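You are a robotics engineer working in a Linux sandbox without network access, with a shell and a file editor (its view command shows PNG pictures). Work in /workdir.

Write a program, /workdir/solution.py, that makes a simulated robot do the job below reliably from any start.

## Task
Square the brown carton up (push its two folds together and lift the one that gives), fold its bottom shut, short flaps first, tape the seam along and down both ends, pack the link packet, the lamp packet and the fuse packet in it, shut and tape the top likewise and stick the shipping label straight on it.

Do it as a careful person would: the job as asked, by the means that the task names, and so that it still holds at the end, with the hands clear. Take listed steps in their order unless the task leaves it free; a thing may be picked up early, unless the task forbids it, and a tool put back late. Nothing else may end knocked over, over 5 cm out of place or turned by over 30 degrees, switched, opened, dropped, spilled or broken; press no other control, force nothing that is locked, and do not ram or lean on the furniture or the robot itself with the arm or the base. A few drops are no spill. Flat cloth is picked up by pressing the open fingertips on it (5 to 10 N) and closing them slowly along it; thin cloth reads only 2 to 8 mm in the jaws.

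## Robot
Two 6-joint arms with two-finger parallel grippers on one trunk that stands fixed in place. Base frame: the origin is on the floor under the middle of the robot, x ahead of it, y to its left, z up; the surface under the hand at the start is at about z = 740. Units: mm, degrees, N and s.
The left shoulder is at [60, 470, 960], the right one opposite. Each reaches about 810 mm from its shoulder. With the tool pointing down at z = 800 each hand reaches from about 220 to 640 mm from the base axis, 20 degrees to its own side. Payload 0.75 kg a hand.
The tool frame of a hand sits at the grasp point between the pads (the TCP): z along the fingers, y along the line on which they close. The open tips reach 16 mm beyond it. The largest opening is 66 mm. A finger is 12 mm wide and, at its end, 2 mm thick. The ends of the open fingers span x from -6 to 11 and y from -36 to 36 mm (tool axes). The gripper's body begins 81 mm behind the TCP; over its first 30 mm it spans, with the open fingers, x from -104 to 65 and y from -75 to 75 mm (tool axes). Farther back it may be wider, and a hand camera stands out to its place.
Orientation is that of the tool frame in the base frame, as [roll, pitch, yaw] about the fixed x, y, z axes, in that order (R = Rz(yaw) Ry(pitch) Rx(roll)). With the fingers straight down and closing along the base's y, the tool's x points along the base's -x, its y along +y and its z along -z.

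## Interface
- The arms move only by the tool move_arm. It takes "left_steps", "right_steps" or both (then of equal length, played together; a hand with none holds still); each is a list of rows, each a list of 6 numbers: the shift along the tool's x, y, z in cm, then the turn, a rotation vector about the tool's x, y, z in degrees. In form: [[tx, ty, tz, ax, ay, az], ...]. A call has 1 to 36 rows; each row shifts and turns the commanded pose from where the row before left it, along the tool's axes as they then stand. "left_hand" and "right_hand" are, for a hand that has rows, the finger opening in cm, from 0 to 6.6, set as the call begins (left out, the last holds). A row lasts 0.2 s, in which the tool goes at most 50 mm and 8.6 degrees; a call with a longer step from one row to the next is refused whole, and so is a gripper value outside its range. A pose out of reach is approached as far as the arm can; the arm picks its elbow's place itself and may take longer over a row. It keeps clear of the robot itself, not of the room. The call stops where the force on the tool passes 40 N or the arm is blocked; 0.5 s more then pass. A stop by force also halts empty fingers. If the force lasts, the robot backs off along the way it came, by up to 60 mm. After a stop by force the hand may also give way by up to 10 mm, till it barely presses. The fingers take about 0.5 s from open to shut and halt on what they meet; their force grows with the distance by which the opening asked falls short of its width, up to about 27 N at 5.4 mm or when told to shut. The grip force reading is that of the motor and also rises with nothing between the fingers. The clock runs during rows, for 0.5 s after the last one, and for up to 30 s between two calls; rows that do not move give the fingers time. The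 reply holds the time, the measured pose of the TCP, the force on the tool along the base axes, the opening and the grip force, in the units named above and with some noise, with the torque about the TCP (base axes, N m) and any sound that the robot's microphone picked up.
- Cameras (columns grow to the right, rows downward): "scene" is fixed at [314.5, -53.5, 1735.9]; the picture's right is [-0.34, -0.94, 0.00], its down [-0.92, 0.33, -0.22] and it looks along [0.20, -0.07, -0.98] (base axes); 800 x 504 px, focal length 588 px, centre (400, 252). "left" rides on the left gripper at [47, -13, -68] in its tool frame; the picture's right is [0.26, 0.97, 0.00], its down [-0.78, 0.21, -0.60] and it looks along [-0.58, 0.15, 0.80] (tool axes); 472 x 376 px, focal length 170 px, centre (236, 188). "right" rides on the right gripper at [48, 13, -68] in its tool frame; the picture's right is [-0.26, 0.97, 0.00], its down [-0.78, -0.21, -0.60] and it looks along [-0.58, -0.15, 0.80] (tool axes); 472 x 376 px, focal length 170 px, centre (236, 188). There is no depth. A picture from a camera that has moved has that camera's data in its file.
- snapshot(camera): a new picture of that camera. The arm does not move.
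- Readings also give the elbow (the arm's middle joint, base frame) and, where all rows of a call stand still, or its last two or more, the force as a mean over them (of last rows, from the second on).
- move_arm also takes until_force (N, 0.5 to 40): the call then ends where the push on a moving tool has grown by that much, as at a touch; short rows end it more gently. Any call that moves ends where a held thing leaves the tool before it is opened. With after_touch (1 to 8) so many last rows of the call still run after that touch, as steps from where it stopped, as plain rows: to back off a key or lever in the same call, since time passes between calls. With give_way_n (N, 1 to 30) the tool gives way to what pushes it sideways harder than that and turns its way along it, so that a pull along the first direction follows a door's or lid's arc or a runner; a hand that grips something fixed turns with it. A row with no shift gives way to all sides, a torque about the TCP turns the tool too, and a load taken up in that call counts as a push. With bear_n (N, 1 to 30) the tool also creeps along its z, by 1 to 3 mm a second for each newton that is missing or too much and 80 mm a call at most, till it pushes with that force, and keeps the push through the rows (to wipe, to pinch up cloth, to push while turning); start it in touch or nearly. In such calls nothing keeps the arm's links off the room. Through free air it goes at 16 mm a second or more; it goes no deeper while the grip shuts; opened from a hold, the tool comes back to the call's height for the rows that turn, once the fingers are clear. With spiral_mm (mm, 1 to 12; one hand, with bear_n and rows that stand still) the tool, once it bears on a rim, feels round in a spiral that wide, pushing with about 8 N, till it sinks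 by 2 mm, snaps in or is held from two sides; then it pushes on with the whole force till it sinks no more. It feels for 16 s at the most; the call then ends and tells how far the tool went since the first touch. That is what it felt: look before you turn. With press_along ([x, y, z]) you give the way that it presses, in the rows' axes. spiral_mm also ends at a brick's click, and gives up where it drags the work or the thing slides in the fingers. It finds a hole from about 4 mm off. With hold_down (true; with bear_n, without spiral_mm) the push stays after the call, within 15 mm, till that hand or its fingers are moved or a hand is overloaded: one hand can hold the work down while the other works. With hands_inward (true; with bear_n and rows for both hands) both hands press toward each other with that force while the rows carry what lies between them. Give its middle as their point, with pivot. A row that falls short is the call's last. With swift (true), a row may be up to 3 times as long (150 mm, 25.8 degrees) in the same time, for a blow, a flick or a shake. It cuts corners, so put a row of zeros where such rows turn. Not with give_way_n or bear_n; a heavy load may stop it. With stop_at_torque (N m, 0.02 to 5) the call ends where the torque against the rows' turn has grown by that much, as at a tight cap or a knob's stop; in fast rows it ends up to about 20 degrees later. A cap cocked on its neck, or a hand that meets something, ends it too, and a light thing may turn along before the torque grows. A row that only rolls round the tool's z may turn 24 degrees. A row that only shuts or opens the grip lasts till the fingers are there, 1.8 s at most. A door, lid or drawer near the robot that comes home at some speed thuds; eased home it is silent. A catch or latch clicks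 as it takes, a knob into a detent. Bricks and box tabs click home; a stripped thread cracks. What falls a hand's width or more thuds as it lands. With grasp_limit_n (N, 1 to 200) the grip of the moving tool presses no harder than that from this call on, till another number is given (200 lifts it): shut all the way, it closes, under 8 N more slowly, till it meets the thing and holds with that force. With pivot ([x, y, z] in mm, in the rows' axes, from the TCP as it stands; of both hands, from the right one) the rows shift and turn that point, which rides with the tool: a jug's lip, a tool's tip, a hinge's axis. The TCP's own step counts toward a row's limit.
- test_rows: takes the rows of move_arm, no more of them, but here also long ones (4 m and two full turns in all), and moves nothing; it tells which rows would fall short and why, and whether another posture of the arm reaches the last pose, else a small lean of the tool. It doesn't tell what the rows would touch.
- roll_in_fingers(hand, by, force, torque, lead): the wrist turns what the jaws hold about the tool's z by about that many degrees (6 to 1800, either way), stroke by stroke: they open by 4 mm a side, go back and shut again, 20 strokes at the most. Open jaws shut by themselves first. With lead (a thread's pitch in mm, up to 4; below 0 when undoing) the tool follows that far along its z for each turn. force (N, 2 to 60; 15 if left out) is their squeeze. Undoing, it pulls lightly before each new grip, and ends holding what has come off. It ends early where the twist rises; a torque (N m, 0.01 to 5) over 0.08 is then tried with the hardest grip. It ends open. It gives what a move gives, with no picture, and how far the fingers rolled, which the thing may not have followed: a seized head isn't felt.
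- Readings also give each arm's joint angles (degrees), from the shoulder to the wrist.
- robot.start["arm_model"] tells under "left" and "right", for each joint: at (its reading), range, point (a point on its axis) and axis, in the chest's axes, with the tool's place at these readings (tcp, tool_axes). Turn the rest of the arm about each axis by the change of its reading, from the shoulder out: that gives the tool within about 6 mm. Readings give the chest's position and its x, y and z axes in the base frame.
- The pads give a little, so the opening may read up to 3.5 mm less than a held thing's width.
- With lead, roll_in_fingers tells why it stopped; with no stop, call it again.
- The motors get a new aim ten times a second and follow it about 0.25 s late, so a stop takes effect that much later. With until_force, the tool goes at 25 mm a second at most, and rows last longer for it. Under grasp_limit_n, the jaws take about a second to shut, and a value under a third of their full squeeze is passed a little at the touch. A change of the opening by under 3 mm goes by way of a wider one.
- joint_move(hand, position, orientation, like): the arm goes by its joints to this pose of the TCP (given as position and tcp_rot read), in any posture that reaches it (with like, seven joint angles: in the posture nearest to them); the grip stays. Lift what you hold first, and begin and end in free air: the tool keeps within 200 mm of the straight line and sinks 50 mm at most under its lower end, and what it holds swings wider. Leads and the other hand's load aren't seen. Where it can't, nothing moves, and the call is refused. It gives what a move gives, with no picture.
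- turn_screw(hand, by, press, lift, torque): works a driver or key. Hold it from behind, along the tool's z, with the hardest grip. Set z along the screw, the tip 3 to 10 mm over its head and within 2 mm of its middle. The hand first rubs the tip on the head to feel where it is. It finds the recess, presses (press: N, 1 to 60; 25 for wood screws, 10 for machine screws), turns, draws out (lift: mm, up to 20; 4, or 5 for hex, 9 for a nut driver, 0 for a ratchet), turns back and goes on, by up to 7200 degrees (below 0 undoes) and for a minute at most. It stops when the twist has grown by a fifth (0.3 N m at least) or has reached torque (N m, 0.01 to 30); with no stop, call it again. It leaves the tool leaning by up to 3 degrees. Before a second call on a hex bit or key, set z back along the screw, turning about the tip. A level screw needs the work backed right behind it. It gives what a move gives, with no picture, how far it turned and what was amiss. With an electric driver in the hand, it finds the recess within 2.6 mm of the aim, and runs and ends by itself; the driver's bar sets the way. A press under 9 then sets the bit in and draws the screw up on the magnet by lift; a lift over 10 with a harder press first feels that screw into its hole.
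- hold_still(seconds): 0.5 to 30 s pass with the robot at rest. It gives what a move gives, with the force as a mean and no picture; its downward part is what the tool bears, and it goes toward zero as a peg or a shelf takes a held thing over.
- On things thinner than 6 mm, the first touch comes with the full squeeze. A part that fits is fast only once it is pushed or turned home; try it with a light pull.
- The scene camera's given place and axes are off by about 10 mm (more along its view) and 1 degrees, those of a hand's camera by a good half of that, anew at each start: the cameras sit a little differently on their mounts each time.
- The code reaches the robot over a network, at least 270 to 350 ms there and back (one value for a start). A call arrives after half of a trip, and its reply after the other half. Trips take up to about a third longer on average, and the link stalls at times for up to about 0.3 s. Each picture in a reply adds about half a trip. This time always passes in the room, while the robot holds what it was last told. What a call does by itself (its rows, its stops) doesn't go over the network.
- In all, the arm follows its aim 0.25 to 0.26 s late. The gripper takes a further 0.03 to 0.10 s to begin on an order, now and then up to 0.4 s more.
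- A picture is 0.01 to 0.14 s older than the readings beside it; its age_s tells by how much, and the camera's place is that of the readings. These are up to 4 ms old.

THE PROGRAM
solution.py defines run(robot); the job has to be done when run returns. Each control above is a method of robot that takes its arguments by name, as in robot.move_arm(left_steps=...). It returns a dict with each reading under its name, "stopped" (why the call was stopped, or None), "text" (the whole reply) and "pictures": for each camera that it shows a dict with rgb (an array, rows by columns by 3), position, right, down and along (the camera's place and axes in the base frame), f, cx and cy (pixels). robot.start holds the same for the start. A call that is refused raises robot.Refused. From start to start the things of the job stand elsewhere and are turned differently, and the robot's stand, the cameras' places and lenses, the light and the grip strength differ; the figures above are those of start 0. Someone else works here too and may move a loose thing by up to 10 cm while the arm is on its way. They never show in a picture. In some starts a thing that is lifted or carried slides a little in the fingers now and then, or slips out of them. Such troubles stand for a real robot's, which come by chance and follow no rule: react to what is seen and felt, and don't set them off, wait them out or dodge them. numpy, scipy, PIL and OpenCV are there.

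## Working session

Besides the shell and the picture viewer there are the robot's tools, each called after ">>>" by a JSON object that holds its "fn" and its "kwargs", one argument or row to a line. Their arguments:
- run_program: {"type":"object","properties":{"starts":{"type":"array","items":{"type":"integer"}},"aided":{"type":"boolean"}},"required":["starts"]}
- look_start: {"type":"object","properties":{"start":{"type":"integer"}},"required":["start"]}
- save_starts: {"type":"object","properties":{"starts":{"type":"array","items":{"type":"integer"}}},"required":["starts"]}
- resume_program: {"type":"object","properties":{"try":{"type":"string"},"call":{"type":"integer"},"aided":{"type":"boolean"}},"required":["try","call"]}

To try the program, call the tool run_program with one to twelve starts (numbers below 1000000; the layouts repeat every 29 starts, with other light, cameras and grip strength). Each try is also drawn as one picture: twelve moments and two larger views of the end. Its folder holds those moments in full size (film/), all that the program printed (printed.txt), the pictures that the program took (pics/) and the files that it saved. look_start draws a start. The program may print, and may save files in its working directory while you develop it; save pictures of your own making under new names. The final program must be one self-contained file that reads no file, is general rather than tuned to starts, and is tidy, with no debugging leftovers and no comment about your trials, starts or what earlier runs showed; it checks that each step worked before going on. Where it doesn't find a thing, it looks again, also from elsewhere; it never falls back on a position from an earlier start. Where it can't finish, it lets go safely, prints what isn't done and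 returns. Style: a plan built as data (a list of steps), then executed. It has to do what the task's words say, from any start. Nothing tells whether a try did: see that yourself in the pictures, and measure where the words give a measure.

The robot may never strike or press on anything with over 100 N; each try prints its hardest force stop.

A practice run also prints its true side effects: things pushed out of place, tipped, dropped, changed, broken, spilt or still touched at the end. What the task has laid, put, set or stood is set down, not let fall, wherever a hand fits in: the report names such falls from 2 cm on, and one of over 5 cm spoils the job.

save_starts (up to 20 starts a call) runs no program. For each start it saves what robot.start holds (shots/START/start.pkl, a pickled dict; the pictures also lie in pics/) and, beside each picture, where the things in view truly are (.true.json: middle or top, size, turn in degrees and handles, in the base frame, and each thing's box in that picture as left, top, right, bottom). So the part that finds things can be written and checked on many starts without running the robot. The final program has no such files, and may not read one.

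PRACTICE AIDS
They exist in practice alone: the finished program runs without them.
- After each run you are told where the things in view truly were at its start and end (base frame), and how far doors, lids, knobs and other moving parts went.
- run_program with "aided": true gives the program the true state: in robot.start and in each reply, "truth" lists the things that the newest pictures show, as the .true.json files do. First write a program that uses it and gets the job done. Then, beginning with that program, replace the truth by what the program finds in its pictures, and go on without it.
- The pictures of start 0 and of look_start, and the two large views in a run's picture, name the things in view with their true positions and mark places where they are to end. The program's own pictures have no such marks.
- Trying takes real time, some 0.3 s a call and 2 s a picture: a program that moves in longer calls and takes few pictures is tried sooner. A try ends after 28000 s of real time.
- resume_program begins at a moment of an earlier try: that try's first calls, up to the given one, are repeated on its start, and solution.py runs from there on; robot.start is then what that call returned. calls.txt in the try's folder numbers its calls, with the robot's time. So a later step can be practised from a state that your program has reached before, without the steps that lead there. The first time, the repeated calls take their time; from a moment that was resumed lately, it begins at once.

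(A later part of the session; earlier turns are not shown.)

```bash
cd /workdir && cat src/h_packets.py src/i_flaps.py
```

```text
# ---------------------------------------------------------------- the packets

WORK_ZONE = block((0, 900), (-800, 118), (TABLE, TABLE + 175))
BEDS = {"link": (30.0, 7.0), "lamp": (-30.0, 7.0), "fuse": (0.0, 44.0)}    # along the carton, and height
DARKEST = {"link": -1.7, "lamp": -0.85, "fuse": -0.85}     # darker than this, shaded card has a packet's colour


def moving_holds(name, side=0):
    """Tool poses on a packet for carrying it about, the handiest first; side leans them across it."""
    return [tips_at((0, 0, PACKETS[name][2] - 19 + abs(side) / 6), spin(Y * side) @ tilted(tilt, toward))
            for tilt in (0, 20, -20, 38, -38, 50, 59) for toward in (90, -90)]


def half_turns(name):
    """The turns that leave a packet's shape as it is."""
    return [about(Z * PACKETS[name][2] / 2, axis * 180) for axis in (0 * Z, X, Y, Z)]


def takings(name, T, side):
    """Ways to take a packet however it rests: its pose, the hold, and the roll with which it is then set down.

    One that lies on its side is let go leaning so far that it tips flat.
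    """
    width, length, height = PACKETS[name]
    upward = np.argmax(abs(T[2, :3]))
    if upward == 2:
        return [(T, hold, 0) for hold in moving_holds(name, side)]
    if upward == 1:
        holds = [(tips_at((0, length / 2 - 35, height / 2 - 2), tilted(tilt, -90)), 0) for tilt in (45, 55, 35)]
    else:
        holds = [(tips_at((width / 2 - 16, 0, height / 2), spin(Y * 90) @ tilted(tilt, toward)), -42)
                 for tilt in (0, 25, -25) for toward in (90, -90)]
    return [(T @ turn, *hold) for hold in holds for turn in half_turns(name) if (T @ turn)[2, upward] > 0]


def packing_holds(name):
    """Shallow holds near one end, with which the hand fits between the carton's flaps."""
    hold = tips_at((0, 21, PACKETS[name][2] - 12), tilted(0, 90))
    return [hold, pose(R=spin(Z * 180)) @ hold]


class Packing(Squaring):
    """Moving the packets out of the way, and into the carton."""

    def can_take(self, hand, tool, others, opening=66):
        """Whether an open hand can come down to this pose between the other things."""
        furniture = placed(FURNITURE, np.eye(4)) + [(BEAM, pose(10 * X))]
        return (all(self.arms[hand].postures(shifted(tool, step)) for step in (0 * Z, 65 * Z, 8 * X))
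                and clearance(open_hand(tool, opening), others + furniture) > 3
                and self.arms[hand].entry([shifted(tool, 65 * Z), tool]) is not None)

    def is_aside(self, name, place, others):
        """Whether a packet lies out of the carton's way, ready for packing."""
        zones = [(WORK_ZONE, np.eye(4)), (LEFT_LANE, on_table(*self.stations["flat"]))][:1 if self.creased else 2]
        return clearance(parts_of(name, place), zones) > 0 and any(
            self.can_take("left", on_table(*place) @ hold, others + zones[:1]) for hold in packing_holds(name))

    def is_handy(self, name, place, others):
        return any(self.can_take("left", on_table(*place) @ hold, others) for hold in moving_holds(name)[:6])

    def is_beyond(self, name, place, _others):
        """Whether a packet that is not the next to be packed lies farther off than the carton will come."""
        parts, farthest = parts_of(name, place), max(station[0] for station in self.stations.values()) + 125
        if name == self.loose[0] or skin(parts)[:, 0].min() < farthest:
            return False
        slide = Solid(skin(carton_model(self.carton)[1] + flat_parts(self.stations["flat"])))
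        return clearance(parts, [(slide, np.eye(4))]) > 15

    @property
    def loose(self):
        return [name for name in PACKETS if name not in self.packed]

    def awkward(self, name):
        """0 for a packet that may stay; 1 if it lies flat where the left hand can take it with ease; else 2."""
        place, others = self.places[name], self.things(name, "carton")
        if len(place) > 3:
            return 2
        if self.is_aside(name, place, others) or (self.is_beyond(name, place, others) and next(
                self.free_places(name, others, self.is_aside, 0), None) is None):
            return 0
        return 1 if self.is_handy(name, place, others) else 2

    def free_places(self, name, others, suits, margin):
        """Places with room for a packet and fingers that suit it even if it is set down a little off.

        Those at the left come first, from the robot outward, and by margin farther from the table's edges.
        """
        lanes = [*range(50 + margin, 49, -10), *range(60 + margin, 420, 20)]
        for gap_wanted, across, turn, along in itertools.product((22, 17), lanes, (0, 90), range(22 + margin, 330, 8)):
            T = self.table @ pose((along + turn / 4, turn / 5 - across, 0), spin(Z * turn))
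            place = np.r_[T[:2, 3], heading(T[:, 0])]
            if (clearance(parts_of(name, place), others) > gap_wanted
                    and all(suits(name, place - off * Y, others) for off in {0, margin / 4})):
                yield place

    def edge_margin(self, names):
        """The widest margin with which these packets all find a place aside."""
        for margin in (40, 30, 20, 10):
            others = self.things("carton", *names)
            for name in names:
                place = next(self.free_places(name, others, self.is_aside, margin + 10), None)
                if place is None:
                    break
                others += parts_of(name, place)
            else:
                return margin
        return 0

    def wishes(self, levels):
        """Packets, each with what a new place has to be like, its margin and the hand's lean: the best first.

        If there is no room aside, the row there is closed up or, failing that, a packet is laid beyond the carton.
        """
        def closer(name, place, others):
            return place[0] < self.places[name][0] - 12 and self.is_aside(name, place, others)

        def beyond(name, place, others):
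            return self.is_beyond(name, place - 7 * (X + Y), others)

        names = sorted((name for name in levels if not self.is_covered(name)), key=lambda name: -len(self.places[name]))
        sides, margins = (0, 14, -14), {self.edge_margin([name for name in levels if levels[name]]), 0}
        for margin, side, level, name in itertools.product(sorted(margins)[::-1], sides, (0, 1), names):
            if levels[name] > level:
                yield name, (self.is_aside, self.is_handy)[level], margin, side
        if 1 in levels.values():
            yield from ((name, closer, 0, side) for side in sides for name in names if not levels[name])
            yield from ((name, beyond, 0, side) for name in sorted(names[::-1], key=lambda name: not levels[name])
                        for side in sides if not self.is_beyond(name, self.places[name], []))

    def next_shift(self, levels):
        """A packet, hand, pose, hold and new place with which the table gets tidier, or None."""
        for name, suits, margin, side in self.wishes(levels):
            others, T = self.things(name), resting(name, self.places[name])
            hands = HANDS if suits == self.is_handy else HANDS[:1]
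            ways = [(hand, start, hold, roll) for start, hold, roll in takings(name, T, side)
                    for hand in hands if self.can_take(hand, start @ hold, others)][:4 if levels[name] > 1 else None]
            for place in self.free_places(name, others, suits, margin) if ways else ():
                for (hand, start, hold, roll), turn in itertools.product(ways, (0, 180)):
                    there = np.r_[place + turn * Z, 1, 0, roll]
                    if self.can_take(hand, resting(name, there) @ hold, others, 50 if roll else 66):
                        return name, hand, start, hold, there
        return None

    def is_covered(self, name):
        """Whether a packet that has tumbled rests on this one."""
        return any(len(place) > len(self.places[name])
                   and clearance(parts_of(other, place), parts_of(name, self.places[name])) < 6
                   for other, place in self.places.items())

    def make_room(self):
        """Lay the packets that are still loose at the left, out of the carton's way."""
        shifted_one = True
        for _ in range(14):
            self.park()
            if shifted_one:
                self.find(*self.loose)
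            levels = {name: self.awkward(name) for name in self.loose}
            if not any(levels.values()):
                return
            if shift := self.next_shift(levels):
                name, hand, start, hold, there = shift
                if shifted_one := self.pick_packet(name, hand, start, hold):
                    self.set_packet(name, hand, there)
            elif self.is_at("packing"):
                self.stand("turning", 90)
            else:
                raise Trouble("there is no way to move the packets aside")
        raise Trouble("the packets are still in the way")

    def pick_packet(self, name, hand, thought, hold):
        """Lift a packet, if a closer look shows it in about the pose that was thought; gives whether it did."""
        arm, tool = self.arms[hand], thought @ hold
        self.reach(**{hand: [shifted(tool, 65 * Z), tool], hand + "_hand": 6.6})
        self.find(name, hands=(hand,))
        start = min(resting(name, self.places[name]) @ half_turns(name), key=lambda T: gap(T, thought)[1])
        if np.hypot(*gap(start, thought)) > 15:
            return False
        tool = start @ hold
        if gap(arm.aimed, tool)[0] > 80:
            self.reach(**{hand: [shifted(tool, 65 * Z), tool]})
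        self.move(**{hand: shifted(tool, 28 * Z)})
        self.settle(hand)
        self.move(**{hand: tool}, speed=60)
        self.grip(6, 18, **{hand: 0})
        if abs(arm.opening + 1.5 - abs(hold[:3, 1]).round() @ PACKETS[name]) > 5:
            raise Trouble(f"the {name} packet is not in the fingers")
        arm.held, self.taken[hand] = [(PACKET_SOLIDS[name], inv(hold))], (name, self.places.pop(name))
        self.move(**{hand: shifted(tool, 65 * Z)}, speed=90, carrying=True)
        self.still_holding(hand)
        return True

    def has_packet(self, hand):
        arm = self.arms[hand]
        return abs(arm.opening - abs(arm.held[0][1][1, :3]).round() @ PACKETS[self.taken[hand][0]]) < 8

    def still_holding(self, hand):
        if not self.has_packet(hand):
            raise Trouble(f"the {self.taken[hand][0]} packet has slipped out of the fingers")

    def set_packet(self, name, hand, place):
        arm = self.arms[hand]
        tool = min(resting(name, place) @ half_turns(name) @ inv(arm.held[0][1]),
                   key=lambda T: (T[2, 2] > -0.3, not self.can_take(hand, T, self.things(), 50)))
        away = [tool @ pose(-22 * Z), shifted(tool, 65 * Z)]
        self.reach(**{hand: [away[1], tool]}, carrying=True)
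        self.still_holding(hand)
        self.move(**{hand: tool}, speed=70, carrying=True)
        self.let_go(hand, arm.opening + 13)
        self.places[name] = place[:3]
        self.move(**{hand: away[not arm.postures(away[0]):]})

    def way_in(self, name):
        """Tool poses that bring a packet, low end first, from over the carton down to its bed."""
        def over(x, side):
            lean = pose(R=spin(-Y * side) @ spin(X * 15))
            lowest, tips = at(lean, PACKET_SOLIDS[name].points)[:, 2].min(), at(lean @ hold, TIP)
            return on_table(*self.carton[PLACE]) @ pose((x, 25 - tips[1], height - lowest)) @ lean @ hold

        (along, height), hold = BEDS[name], packing_holds(name)[0]
        bed = over(along, 6 * np.sign(along))
        return [raised(over(-15, 6), 225), raised(bed, 125), bed]

    def seen_inside(self, name):
        """Whether a packet shows in the carton."""
        floor = [(block((-85, 85), (-55, 55), (30, 70)), on_table(*self.carton[PLACE]))]
        mouth = [(block((-100, 100), (-70, 70), (170, 171)), floor[0][1])]
        for view in self.views("left"):
            distance = np.linalg.norm(view.camera[:3, 3] - floor[0][1][:3, 3])
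            seen = view.shows(name) * (view.tone[..., 2] > DARKEST[name])
            if (seen * view.cover(floor) * view.cover(mouth)).sum() * (distance / view.f) ** 2 > 500:
                return True
        return False

    def seen_outside(self, name):
        share, place = find_packet(self.views("left"), name)
        return share > 0.5 and np.linalg.norm(place[:2] - self.carton[:2]) > 90

    def pack(self, name):
        self.park()
        if self.seen_outside(name) or not self.seen_inside(name):
            self.make_room()
            if not self.is_at("packing"):
                self.stand("packing", 90)
                self.park()
            T, others = on_table(*self.places[name]), self.things(name)
            holds = [hold for hold in packing_holds(name) if self.can_take("left", T @ hold, others)]
            if not holds:
                raise Trouble(f"there is no room to take the {name} packet")
            if not self.pick_packet(name, "left", T, holds[0]):
                raise Trouble(f"the {name} packet has moved")
            self.locate()
            self.reach(left=self.way_in(name), carrying=True)
            self.still_holding("left")
            self.locate("left")
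            way = self.way_in(name)
            self.move(left=way[0], carrying=True)
            self.settle("left")
            self.move(left=way[1:], speed=60, carrying=True)
            self.let_go("left", PACKETS[name][0] + 10)
            self.move(left=way[1::-1], speed=90)
            if not self.seen_inside(name):
                raise Trouble(f"the {name} packet does not show in the carton")
        self.packed.append(name)
        self.places.pop(name, None)


# ---------------------------------------------------------------- folding the flaps
# Places and poses here are in the rim's frame. A side is -1 for near or left, 1 for far or right.

SIDE = {"left": -1, "right": 1}
NEAR, FAR = -1, 1
HOLD = -25 * Z      # the left hand's push on the shut flaps
SPRUNG = 45.0       # a flap that has been shut springs back no farther than to this angle


def on_short(side, angle, r, off=0.0, y=0.0, slant=0.0):
    """The tool with its fingertips on a short flap that is folded by angle, r from its hinge."""
    tilt = np.interp(angle, (0, 90, 122), (50, 42, 35))
    toe = angle < 90 - tilt
    point = (side * LONG / 2, y, -4) + spin(-Y * side * angle) @ (side * (CARD + off), 0, r + 10 * toe)
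    return tips_at(point, tilted(tilt, 90 + 90 * side + slant), TOE if toe else HEEL)


def on_long(side, x, angle, r, off=0.0):
    """A point on a long flap's outer face."""
    return (x, side * WIDE / 2, 0) + spin(X * side * angle) @ (0, side * (CARD + off), r)


def fork(short, near, off=0.0, out=0.0):
    """The left hand astride the near long flap, with its inner fingertip on the short flap."""
    return about(-Y * WIDE / 2, -X * near) @ shifted(on_short(-1, short, 36, off, -WIDE / 2 - 1), -out * X)


def on_far(angle, off=0.0):
    return tips_at(on_long(FAR, 15, angle, 60 - angle / 15, off), spin(X * (angle / 6 - 30)) @ tilted(42, 180), HEEL)


def on_near(slant, tilt, angle, r, off=0.0):
    """The shut left fingers lie almost flat, so that reaching across the seam they hold both flaps."""
    return tips_at(on_long(NEAR, -25, angle, r, off + 2), tilted(tilt, slant, slant + 98))


class Folding(Squaring):
    """Shutting the upper end of the carton."""

    def flap_index(self, side):
        return FLAPS[self.upper_end].start + (0 if side == self.upper_end else 2)

    def flap(self, side):
        return self.carton[self.flap_index(side)]

    def bear(self, direction, force):
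        return self.rim[:3, :3] @ direction * force

    def holding(self, angle, r, off=0.0):
        """The left hand on the near flap, as nearly square to the seam as it can reach, in the base frame."""
        tilt, farthest = (67, 82) if r > 40 else (48 - 5 * self.upper_end, r)
        slant = next((slant for slant in range(78, 48, -1) if self.left.postures(
            shifted(self.rim @ on_near(slant, tilt, 90, farthest), (5, -8, 0)))), 48)
        return self.rim @ on_near(slant, tilt, angle, r, off)

    def hold_flaps(self, r):
        """Set the left fingers down on the shut flaps, r from the near hinge, and bear on them."""
        self.settle("left")
        self.move(left=self.holding(90, r, -2), push={"left": -8 * Z}, speed=30, rest=2)
        self.left.way_out = [self.holding(90, r, 55)]
        if (at(self.left.aimed, TIP) - at(self.left.now, TIP))[2] > 9:
            raise Trouble("the left fingers have missed the flaps")
        self.left.anchor()
        self.move(push={"left": HOLD})
        self.make_up("left")

    def let_flaps_spring(self):
        """Take the upper long flaps to be as far open as they may be: from above, half shut looks like shut."""
        self.carton[FLAPS[self.upper_end]][::2] = np.minimum(self.carton[FLAPS[self.upper_end]][::2], SPRUNG)

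    def fold_shorts(self):
        """Fold both short flaps in beyond square, so that they stay nearly shut."""
        self.let_flaps_spring()
        if self.flap(FAR) > 30:
            return
        angles = (0, 0, 10, 20, 30, 40, 50, 60, 75, 90, 105, 122)
        slant = {"left": np.interp(self.carton[0], (385, 425), (0, 22)), "right": 0}
        ways = {name: [self.rim @ on_short(side, a, 33, 20 * (k == 0), 0, slant[name]) for k, a in enumerate(angles)]
                for name, side in SIDE.items()}
        self.reach(**ways, left_hand=2.8, right_hand=2.8)
        self.settle(*HANDS)
        self.move(**ways, speed=50, rest=2, push={
            name: [self.bear(spin(-Y * side * a) @ X, -side * np.interp(a, (0, 20, 50, 90), (0, 9, 9, 6))) for a in angles]
            for name, side in SIDE.items()})
        if max(gap(arm.now, arm.aimed)[0] for arm in self.arms.values()) > 18:
            raise Trouble("a short flap does not fold")
        self.creased.add(self.upper_end)
        self.move(**{name: [self.rim @ on_short(side, a, 33, 10 * (a < 60)) for a in (90, 70, 55)]
                     for name, side in SIDE.items()}, push={name: 0 * Z for name in HANDS}, speed=60)
        self.carton[FLAPS[self.upper_end]][1::2] = 80

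    def catch_shorts(self, onward):
        """Hold the short flaps down and tip the near long flap over them; the right hand is then to go onward."""
        near = self.flap(NEAR)
        self.reach(left=self.rim @ [fork(55, near, 10, 55), fork(91, near), fork(89, 42)],
                   right=self.rim @ [on_short(1, 55, 45, 10, 25), *onward], left_hand=2.8, right_hand=0)
        self.locate("left", flaps=3)
        near = self.flap(NEAR)
        self.move(left=self.rim @ fork(55, near, 10, 45), right=self.rim @ on_short(1, 55, 45, 10, 25))
        self.settle(*HANDS)
        self.left.way_out = self.rim @ [fork(55, near, 10, 55)]
        self.move(left=self.rim @ fork(55, near, 10), speed=70)
        self.move(left=self.rim @ [fork(a, near) for a in (70, 91)],
                  right=self.rim @ [on_short(1, a, 45, 0, 25) for a in (70, 97)],
                  push={name: -2 * Z for name in HANDS}, speed=40, rest=1)
        self.move(left=self.rim @ fork(89, near), left_hand=0, grasp_limit_n=200, rest=3)
        self.left.way_out = self.rim @ [fork(89, 25) @ pose(-9 * Y), fork(89, 25, 0, 45) @ pose((0, -9, -20))]
        self.move(left=self.rim @ fork(89, 42), turn=20, rest=1)
        self.carton[self.flap_index(NEAR)] = 18
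        self.move(right=shifted(self.right.aimed, 100 * Z), push={"right": 0 * Z})

    def fold_far(self):
        """Fold the far long flap and hold it. If it already lies over the short ones, they need no catching."""
        forked, far = self.flap(FAR) <= 30, self.flap(FAR)
        way = [shifted(on_far(far, 15), 45 * Z), on_far(far, 10), on_far(90)]
        if forked:
            self.catch_shorts([shifted(way[0], 8 * Y), *way])
        else:
            self.reach(right=self.rim @ way, right_hand=0)
        self.move(right=self.rim @ way[:2])
        self.settle("right")
        yielded = 0 * Z
        for angles in np.split(np.linspace(far, 90, 9), 3):
            pushes = np.array([self.bear(spin(X * max(a - 10, 25)) @ Y, -9 * (a != far)) if forked else (far - a) / 5 * Z
                               for a in angles])
            self.move(right=[shifted(self.rim @ on_far(a), yielded) for a in angles], speed=25,
                      push={"right": pushes, "left": (pushes * (-0.75, -0.75, 0) - 3 * Z) * forked})
            yielded = (at(self.left.now, TIP) - at(self.left.aimed, TIP)) * (1, 1, 0) * forked
            if np.linalg.norm(yielded) > 22:
                raise Trouble("the carton gives way to the push on its far flap")
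        self.move(push={"right": -20 * Z}, rest=1)
        if at(inv(self.rim) @ self.right.now, HEEL)[2] > 17:
            raise Trouble("the far flap does not fold")
        self.carton[self.flap_index(FAR)] = 90
        if forked:
            self.move(left=self.rim @ fork(89, 25), push={"left": 0 * Z})
            self.move(left=self.left.way_out[0], left_hand=2.2, rest=1)
            self.move(left=self.left.way_out[1], speed=50)
            self.left.way_out = []

    def fold_near(self):
        """Fold the near long flap, and end with the left fingers holding both down."""
        def near():
            return min(self.flap(NEAR), SPRUNG)

        def hover():
            return [shifted(self.holding(near(), 55, 30), 25 * Z), self.holding(near(), 55, 10), self.holding(90, 82),
                    self.holding(90, 20)]

        self.reach(left=hover(), left_hand=0)
        self.locate("left", flaps=8)
        self.reach(left=hover())
        self.move(left=hover()[1])
        self.settle("left")
        angles = np.linspace(near(), 90, 7)
        self.move(left=[self.holding(a, 55) for a in angles], speed=50, rest=1,
                  push={"left": [self.bear(spin(-X * a) @ Y, 7 * (a != angles[0])) for a in angles]})
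        self.move(left=[self.holding(90, 55, 14), self.holding(90, 82, 16)], push={"left": 0 * Z}, speed=50, rest=1)
        self.hold_flaps(82)
        self.move(push={"right": 0 * Z})
        self.move(right=self.rim @ [on_far(90, 30), tips_at((150, 0, 90), tilted(25, 180))], right_hand=6.6)
        self.carton[FLAPS[self.upper_end]] = 90
        self.locate("right", flaps=12)
        if min(self.flap(NEAR), self.flap(FAR)) < 72:
            raise Trouble("the long flaps are not held down")
        self.carton[FLAPS[self.upper_end]] = 90
```

```bash
cd /workdir && cat src/j_tape.py src/k_label.py src/z_job.py
```

```text
# ---------------------------------------------------------------- taping

PIVOT, GUN_GRIP, GUN_HEAD = np.array([3.0, 0, 11]), np.array([-85.0, -17, 28]), 153 * X
# The roller's way in the rim's frame: x, z, the hand's lean, the way it pushes (0 is along x, 90 down), how hard,
# and how far the roller then yields toward the gun's back, as the handle cants between the pads.
OVER_THE_TOP = ((90, 85, 45, 0, 0, 0), (-40, 70, 40, 0, 0, 0), (-138, 40, 28, 0, 0, 0), (-138, 0, 18, 0, 0, 0))
UP_THE_FIRST_END = ((-128, -55, 9, 0, 0, 0), (-114, -55, 5, 0, 9.5, 32), (-114, -20, 9, 0, 9.5, 32),
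                    (-114, 4, 12, 0, 9.5, 32), (-110, 13, 14, 30, 10, 31), (-100, 16, 15, 65, 11, 29),
                    (-86, 14, 15, 90, 13, 28))
ALONG_THE_SEAM = ((-50, 14, 26, 90, 13, 28), (101, 14, 33, 90, 12, 28), (123, 2, 40, 90, 0, 0),
                  (126, -6, 70, 180, 0, 0), (126, -11, 85, 180, 0, 0))
DOWN_THE_LAST_END = ((111, -29, 85, 180, 9.5, -25), (111, -14, 85, 180, 9.5, -25), (111, -60, 84, 180, 9.5, -25))
OFF_THE_BLADE = ((116, -52, 65, 180, 3, -20), (170, -45, 45, 180, 0, -20), (220, 40, 35, 180, 0, -20))


def gun_in_hand(numbers):
    """The gun's pose in the tool, from its shifts along the tool's x and z and its turns about y and x."""
    across, along, swing, pry = numbers
    return pose(PIVOT + (across, 0, along), spin((pry, swing, 0)) @ np.column_stack([Z, Y, -X])) @ pose(-GUN_GRIP)


def raising(place, angle, tilt, up=0.0):
    """The tool on the gun's handle while that is raised by angle about the head; it swivels between the pads."""
    return on_table(*place, up) @ tips_at(at(about(GUN_HEAD, Y * angle), GUN_GRIP), tilted(tilt, 0), PIVOT)


def tape_seen(view, rim, points):
    """For each point in the rim's frame, whether the picture shows it more orange than the card to both sides."""
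    across = np.outer((-10, 0, 10, -50, -42, -34, 34, 42, 50), Y)
    tone = sample(cv2.GaussianBlur(view.tone, (0, 0), 1.2), view.project(at(rim, np.array(points)[:, None] + across)))
    orange = tone[..., 0] - tone[..., 1]
    card = np.median(orange[:, 3:], 1)
    return (np.median(orange[:, :3], 1) > card + 0.16) & (card > 0.65)


class Taping(Folding):
    """Taping the upper end with the gun in the right hand, while the left one holds the carton."""

    def gauge_gun(self, pry=0.0):
        """Look how the gun, canted by about pry, sits in the hand; gives how far it has swung past the fingers' line.

        The end of the handle may be so near the lens that it shows almost black.
        """
        view = self.look("right")
        view.blockers = []
        view.maps["red"] = np.maximum(view.shows("red"), (view.tone[..., 0] > 0.75) & (view.tone[..., 2] < -1.3))
        orange, red = view.shows("tape") + view.votes("tape card", None), view.votes("red", None)

        def parts(numbers):
            return placed(GUN, self.right.now @ gun_in_hand(numbers))

        def merit(numbers):
            handle, roll, _, plate = (view.cover([part]) > 0 for part in parts(numbers))
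            return orange[roll & ~plate & ~handle].sum() + 0.3 * red[handle].sum()

        guess = max(((0, 5, swing, pry) for swing in range(-36, 36)), key=merit)
        view.blockers = parts(guess)[3:]
        share, numbers = fit([view], lambda p: parts(p)[:2], guess, (1, 3, 3, 1.5), "red tape card", None, (8, 5, 4))
        if share < 0.12 or not self.has_gun():
            raise Trouble("the gun does not sit right in the hand")
        self.right.held = placed(GUN, gun_in_hand(numbers))
        self.roller = pose(at(gun_in_hand(numbers * (1, 1, 1, 0)), (143, -51, 29)), spin(Y * numbers[2]))
        return numbers[2]

    def has_gun(self):
        return 19 < self.right.opening < 28

    def raise_gun(self):
        """Raise the gun by its handle; gives whether it is in the hand."""
        def way():
            return [raising(self.places["gun"], *stop) for stop in (
                (0, 0, 75), (0, 0), (12, 0), (25, 0), (40, 5), (55, 14), (55, 20, 50))]

        if "gun" not in self.places:
            self.find("gun", hands=("right",))
        self.reach(right=shifted(way()[0], 50 * Z), right_hand=6.6)
        self.find("gun", hands=("right",))
        if self.gun_home is None or np.linalg.norm((self.places["gun"] - self.gun_left)[:2]) > 25:
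            self.gun_home = self.gun_left = self.places["gun"]
        self.reach(right=way())
        self.move(right=way()[1], right_hand=5, speed=80)
        self.settle("right")
        self.grip(6, 200, right=0)
        if self.has_gun():
            lift, self.taken["right"] = way()[2:], ("gun", self.places.pop("gun"))
            self.right.held = placed(GUN, gun_in_hand((0, 5, 0, 0)))
            self.move(right=lift, speed=90)
        if self.has_gun():
            return True
        self.leave_gun()
        return False

    def leave_gun(self):
        self.let_go("right", 50)
        self.move(right=raised(self.right.aimed, max(140, self.right.aimed[2, 3] - TABLE)), right_hand=6.6)
        self.find("gun", hands=("right",))
        self.gun_left = self.places["gun"]

    def take_gun(self):
        """Raise the gun, and tilt the hand till the gun's weight has swung it in line with the fingers.

        For a carton that stands farther off, it is to swing a little beyond, which brings the wrist nearer.
        """
        def aloft(tilt):
            return tips_at((535, self.taken["right"][1][1], TABLE + 300), tilted(tilt, 0))

        if not any(self.raise_gun() for _ in range(3)):
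            raise Trouble("the gun does not stay in the fingers")
        tilt, wanted = 22, np.interp(self.carton[0], (355, 420), (-2, 10))
        for _ in range(4):
            self.move(right=aloft(tilt), rest=2)
            try:
                swing = self.gauge_gun()
            except Trouble:
                if not self.has_gun():
                    raise
                swing = -22
            if swing > wanted - 4:
                break
            tilt = min(62, tilt - swing + wanted)
        self.move(right=aloft(min(tilt, 22)))

    def put_gun_back(self):
        """Lay the gun down head first where it was found, unless it slips out of the hand before."""
        place, tilt = self.gun_home - 5 * X, 26 + spin_of(self.roller)[1]
        self.right.spot = TIP
        way = [raising(place, *stop) for stop in ((64, tilt, 45), (64, tilt, -2), (56, 12, -2), (45, 0, -2),
                                                  (35, 0, -2), (25, 0, -2), (15, 0, -2), (7, 0, -2), (0, 0, -2))]
        try:
            if self.has_gun():
                self.reach(right=way, carrying=True)
                self.move(right=way, speed=80, rest=1, carrying=True)
        except Trouble:
            self.wait()
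            if self.has_gun():
                raise
        self.leave_gun()

    def roller_poses(self, stops, offset=(0, 0, 0)):
        """Tool poses for the roller's stops; the gun leans more where the arm cannot hold it so steep."""
        def tool(x, z, lean, cant):
            roller = pose(np.add((x, 0, z), offset), spin(Y * lean) @ tilted(0, 90))
            return self.rim @ roller @ inv(shifted(self.roller, cant * Y))

        def reachable(x, z, lean, cant):
            leans = (a for a in range(lean, lean + 14) if self.right.postures(tool(x, z, a - 0.7, cant)))
            return tool(x, z, next(leans, lean), cant)

        return [reachable(*stop[:3], stop[5]) for stop in stops]

    def roll(self, stops, offset=(0, 0, 0), speed=35.0):
        """Take the roller through its stops while the left hand bears against it; gives how far off it ends."""
        pushes = np.array([self.bear(spin(Y * way) @ X, force) for *_, way, force, _ in stops])
        self.move(right=self.roller_poses(stops, offset), speed=speed, rest=1,
                  push={"right": pushes, "left": HOLD - pushes[0] * (0.65, 0.65, 0)})
        return (at(self.right.now, self.right.spot) - at(self.right.aimed, self.right.spot)) @ self.rim[:3, :3]

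    def press_on(self, stop):
        """Press the roller on an end wall; gives the offset of its way at which it bears with the whole force."""
        offset, inward = np.zeros(3), spin(Y * stop[3]) @ X
        for _ in range(3):
            miss = self.roll([stop], offset)
            offset = offset + inward * max(miss @ inward, -3) - Y * 0.6 * (miss + offset)
            if miss @ inward < 7:
                break
        return offset + inward * 3 * self.strips[self.upper_end]

    def cant(self):
        """How far the roller has yielded, judged by how far the handle pries the jaws open."""
        return np.interp(self.right.opening, (22.1, 22.5, 22.9, 24.2, 27), (13, 21.5, 26, 32, 41))

    def hold_aside(self):
        """Lift the left fingers and set them down by the near hinge, out of the gun's way."""
        self.move(push={"left": 0 * Z}, rest=1)
        self.move(left=[raised(self.left.aimed, self.rim[2, 3] - TABLE + 24), self.holding(90, 20, 15)], speed=70)
        with contextlib.suppress(Trouble):
            self.locate("right", skew=0)
        self.move(left=self.holding(90, 20, 15))
        self.hold_flaps(20)

    def tape_first_end(self):
        """Roll up the left end and over its edge; a roller that hangs back at the edge is taken over it higher."""
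        offset, (x, *_, cant) = self.press_on(UP_THE_FIRST_END[1]), UP_THE_FIRST_END[-1]
        for first in (2, 4, 4):
            if x + (offset + self.roll(UP_THE_FIRST_END[first:], offset, 25))[0] + cant - self.cant() > -97:
                return
            offset = offset + (2, 0, 6)
        raise Trouble("the roller does not get over the edge")

    def tape_seam(self):
        self.hold_aside()
        if at(inv(self.rim) @ self.right.now, self.right.spot)[0] - self.cant() < -104:
            raise Trouble("the carton has slid from under the roller")
        with contextlib.suppress(Trouble):
            self.gauge_gun(-7)
        self.roll(ALONG_THE_SEAM)

    def tape_last_end(self):
        """Meet the right end well below its edge, roll up to that and then down, and pull the tape over the blade."""
        offset = self.press_on(DOWN_THE_LAST_END[0])
        self.roll(DOWN_THE_LAST_END[1:], offset + Z * (self.cant() - 20), 22)
        self.roll(OFF_THE_BLADE, speed=90)

    def tear_tape(self):
        """Take the gun away while the carton is held down, or the tape would drag that along."""
        self.move(push={"right": 0 * Z})
        if self.left.push[2] > HOLD[2] / 2:
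            self.hold_aside()
        x = at(inv(self.rim) @ self.right.now, self.right.spot)[0]
        self.move(right=self.roller_poses(OVER_THE_TOP[:4 if x < -75 else 1 if x < 60 else 0][::-1] + OFF_THE_BLADE[-1:]))

    def lay_tape(self):
        """One strip: up the left end, along the seam and down the right end."""
        self.reach(right=self.roller_poses(OVER_THE_TOP, 20 * Y)
                   + self.roller_poses(UP_THE_FIRST_END + ALONG_THE_SEAM + DOWN_THE_LAST_END))
        self.gauge_gun()
        self.move(right=self.roller_poses(OVER_THE_TOP, 20 * Y) + self.roller_poses(UP_THE_FIRST_END[:1]), speed=110)
        self.gauge_gun()
        self.right.spot = self.roller[:3, 3]
        self.roll(UP_THE_FIRST_END[:1])
        self.settle("right")
        try:
            self.tape_first_end()
            self.tape_seam()
            self.tape_last_end()
        except Trouble:
            self.tear_tape()
            raise
        self.strips[self.upper_end] += 1
        self.withdraw("left")

    def check_tape(self):
        """Each hand looks at its end wall; the seam may show in any picture."""
        self.reach(**{name: self.rim @ tips_at((side * 190, 0, 10), tilted(48, 90 + 90 * side))
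                      for name, side in SIDE.items()}, left_hand=6.6, right_hand=6.6)
        self.locate(*HANDS, flaps=12)
        if min(self.flap(NEAR), self.flap(FAR)) < 72:
            raise Trouble("the flaps have come open")
        self.carton[FLAPS[self.upper_end]] = 90
        views, depths = self.views(*HANDS), (11, 26, 46)[:3 if self.strips[self.upper_end] < 2 else 2]
        for view in views[1:]:
            if not tape_seen(view, self.rim, [(SIDE[view.name] * (LONG / 2 + CARD), 0, -d) for d in depths]).all():
                raise Trouble(f"tape is missing on the {view.name} end")
        seam = np.linspace((-90, 0, CARD), (90, 0, CARD), 10)
        seen = np.any([tape_seen(view, self.rim, seam) for view in views], 0)
        if not seen.all():
            self.park()
            if not (seen | tape_seen(self.look("scene"), self.rim, seam)).all():
                raise Trouble("tape is missing along the seam")


# ---------------------------------------------------------------- the label

LABEL_SPOT = pose((0, -35, CARD))       # in the rim's frame: along the seam, on the near half
LABEL_GRIP = -35 * X


def on_label(point, tilt, skew):
    """The tool with its pads above and below the label, in the label's frame; skew turns it in their plane."""
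    return tips_at(point, tilted(tilt, 0, 90) @ spin(Y * skew))


def label_in_hand(skew, numbers):
    """The held label's pose in the tool, from how far it has slid along and across, drooped and turned."""
    along, across, droop, turn = numbers
    return (inv(on_label(0 * X, 90, skew)) @ pose(R=spin(Y * droop) @ spin(Z * turn))
            @ pose((along, across, 0) - LABEL_GRIP))


class Labelling(Folding):
    """The left hand peels the label off and lays it down; the right one presses it on."""

    def peeling_way(self, skew):
        T = on_table(*self.places["label"], FEEDER_TOP)
        return [T @ on_label((x, 0, z), 68, skew) for x, z in ((-100, 35), (-68, 3), (-35, -2), (-65, 0), (-135, 12),
                                                             (-135, 110))]

    def laying_way(self, skew, sits=(0, 0, 0, 0)):
        """Down along an arc about the label's far end, which touches first."""
        along, across, _, turn = sits
        T = self.rim @ LABEL_SPOT @ pose((50, -across, 0), spin(-Z * turn))
        return [T @ on_label(spin(Y * angle) @ -X * (84 + along) + up * Z, 52, skew)
                for angle, up in ((46, 25), (46, 0), (35, 0), (20, 0), (10, 0), (3, 0))]

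    def dab(self, x, z=0.0):
        """The right fingertips on or over the label."""
        return self.rim @ LABEL_SPOT @ tips_at((x, 0, z), tilted(25, 180), HEEL)

    def gauge_label(self, skew):
        """Look how the label sits in the left hand."""
        self.left.held = []
        share, sits = best_fit(self.views("right"), lambda p: [(LABEL, self.left.now @ label_in_hand(skew, p))],
                               [(0, 0, 8, turn) for turn in (0, -12, 12)], (4, 6, 5, 8), "white", None, (14, 9, 5, 3))
        if share < 0.2:
            raise Trouble("the label is not in the fingers")
        self.left.held = [(LABEL, label_in_hand(skew, sits))]
        return sits

    def label_skew(self):
        """The least by which the hand must take the label askew in order to reach it."""
        for skew in sorted(range(-25, 46, 5), key=abs):
            if self.left.entry([shifted(tool, (10, -10, 0)) for tool in self.peeling_way(skew)]) is not None:
                return skew
        raise Trouble("the label is out of reach")

    def peel_label(self):
        self.park()
        self.find("label")
        skew = self.label_skew()
        if abs(skew) > 5:
            self.stations["labelling"] = self.stations["taping"] + skew * Z
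            self.stand("labelling", 90)
            self.park()
        self.reach(left=self.peeling_way(skew), left_hand=6.6)
        self.find("label", hands=("left",))
        way = self.peeling_way(skew)
        self.reach(left=way)
        self.move(left=way[1], left_hand=2.4, speed=60)
        self.settle("left")
        self.move(left=way[2], speed=40)
        self.settle("left")
        self.grip(5, 200, left=0)
        self.taken["left"] = ("label", skew)
        self.move(left=way[3:], speed=40)
        self.left.held = [(LABEL, label_in_hand(skew, (0, 0, 8, 0)))]

    def lay_label(self):
        if self.labelled:
            return
        if "left" in self.taken and find_label(self.views())[0] > 0.3:
            self.let_go("left", 66)
        if "left" not in self.taken:
            self.peel_label()
        skew = self.taken["left"][1]
        self.reach(right=[self.dab(125, 45), self.dab(-40)], right_hand=6.6)
        self.locate("right")
        way = self.laying_way(skew)
        self.reach(left=[shifted(way[0], self.bear(X, -60) + 40 * Z), *way])
        self.move(left=way[0], speed=70)
        way = self.laying_way(skew, self.gauge_label(skew))
        self.move(left=way[0], speed=40)
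        self.settle("left")
        self.move(left=way[1:], speed=40, rest=1)
        self.move(right=self.dab(20, 22), right_hand=3)
        self.move(right=self.dab(20), push={"right": -8 * Z}, speed=40, rest=2)
        self.labelled = True
        self.let_go("left", 6)
        self.move(left=shifted(way[-1], self.bear(X, -30)), speed=30)
        self.move(left=shifted(way[-1], self.bear(X, -110) + 70 * Z))
        self.move(right=self.dab(20, 15), push={"right": 0 * Z})

    def press_label(self):
        places = (0, -20, -40, 40)
        way = [self.dab(x, z) for x in places for z in (12, 0, 0, 12)]
        self.reach(right=way, right_hand=3)
        self.move(right=way, push={"right": [-force * Z for _ in places for force in (0, 3, 9, 0)]}, speed=60)
        self.move(right=self.dab(110, 70), right_hand=6.6)

    def check_label(self):
        self.park("left")
        self.locate("right")
        share, (along, across, turn) = fit(
            self.views("right"), lambda p: [(LABEL, self.rim @ LABEL_SPOT @ pose((*p[:2], 0), spin(Z * p[2])))],
            (0, 0, 0), (12, 12, 8), "white", None, (16, 10, 5, 3))
        if share < 0.4 or abs(turn) > 8 or max(abs(along) - 35, -across) > 12:
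            raise Trouble("the label does not lie straight on the carton")


# ---------------------------------------------------------------- the job

class Job(Packing, Taping, Labelling):
    def __init__(self, robot):
        super().__init__(robot)
        self.stations, self.squeezes, self.labelled = {}, 0, False
        self.gun_home = self.gun_left = None
        self.packed, self.roller, self.strips = [], np.eye(4), collections.Counter()

    def recover(self):
        """After a mishap: put down what is held and bring the hands clear."""
        self.wait()
        for hand, arm in self.arms.items():
            name = self.taken.get(hand, [None])[0]
            if name == "gun" and arm.opening < 12 or name in PACKETS and not self.has_packet(hand):
                self.let_go(hand, min(66, arm.opening + 30))
            elif not name and self.carton is not None and arm.push[2] > HOLD[2] / 2:
                self.grip(**{hand: min(66, arm.opening + 20)})
        if self.left.push[2] < HOLD[2] / 2 and self.creased:
            self.let_flaps_spring()
        self.withdraw(*HANDS)
        for hand, (name, place) in list(self.taken.items()):
            if name in PACKETS:
                self.set_packet(name, hand, place)
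            elif name == "gun":
                self.put_gun_back()
        self.park()


# A step's actions, each with its arguments, are begun again from the first one if any of them fails.
Step = collections.namedtuple("Step", "what actions tries", defaults=(4,))
SHUT_AND_TAPE = [(Job.fold_shorts,), (Job.fold_far,), (Job.fold_near,), (Job.take_gun,), (Job.lay_tape,),
                 (Job.put_gun_back,), (Job.check_tape,)]
PLAN = [
    Step("look the table over", [(Job.survey,), (Job.choose_stations,)]),
    Step("lay the packets aside", [(Job.make_room,)]),
    Step("square the carton up", [(Job.square,)], tries=6),
    Step("shut and tape its bottom", [(Job.stand, "taping", -90), *SHUT_AND_TAPE], tries=5),
    Step("turn it over", [(Job.stand, "packing", 90)]),
    *(Step(f"pack the {name} packet", [(Job.stand, "packing", 90), (Job.pack, name)]) for name in PACKETS),
    Step("shut and tape its top", [(Job.stand, "taping", 90), *SHUT_AND_TAPE], tries=5),
    Step("lay the label on", [(Job.lay_label,)]),
    Step("press the label on and see that it is straight", [(Job.press_label,), (Job.check_label,)], tries=2),
    Step("bring the hands clear", [(Job.park,)]),
]


def attempt(job, step):
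    """Try a step till it has worked; gives whether it has."""
    for _ in range(step.tries):
        try:
            for action, *arguments in step.actions:
                action(job, *arguments)
            return True
        except (Trouble, job.robot.Refused) as error:
            print(f"Trying to {step.what}: {error}.")
        for _ in range(2):
            with contextlib.suppress(Trouble, job.robot.Refused):
                job.recover()
                break
    return False


def run(robot):
    job = Job(robot)
    for done, step in enumerate(PLAN):
        if not attempt(job, step):
            print("Not done: " + "; ".join(rest.what for rest in PLAN[done:]) + ".")
            return
    print("The carton is packed, taped and labelled.")
```

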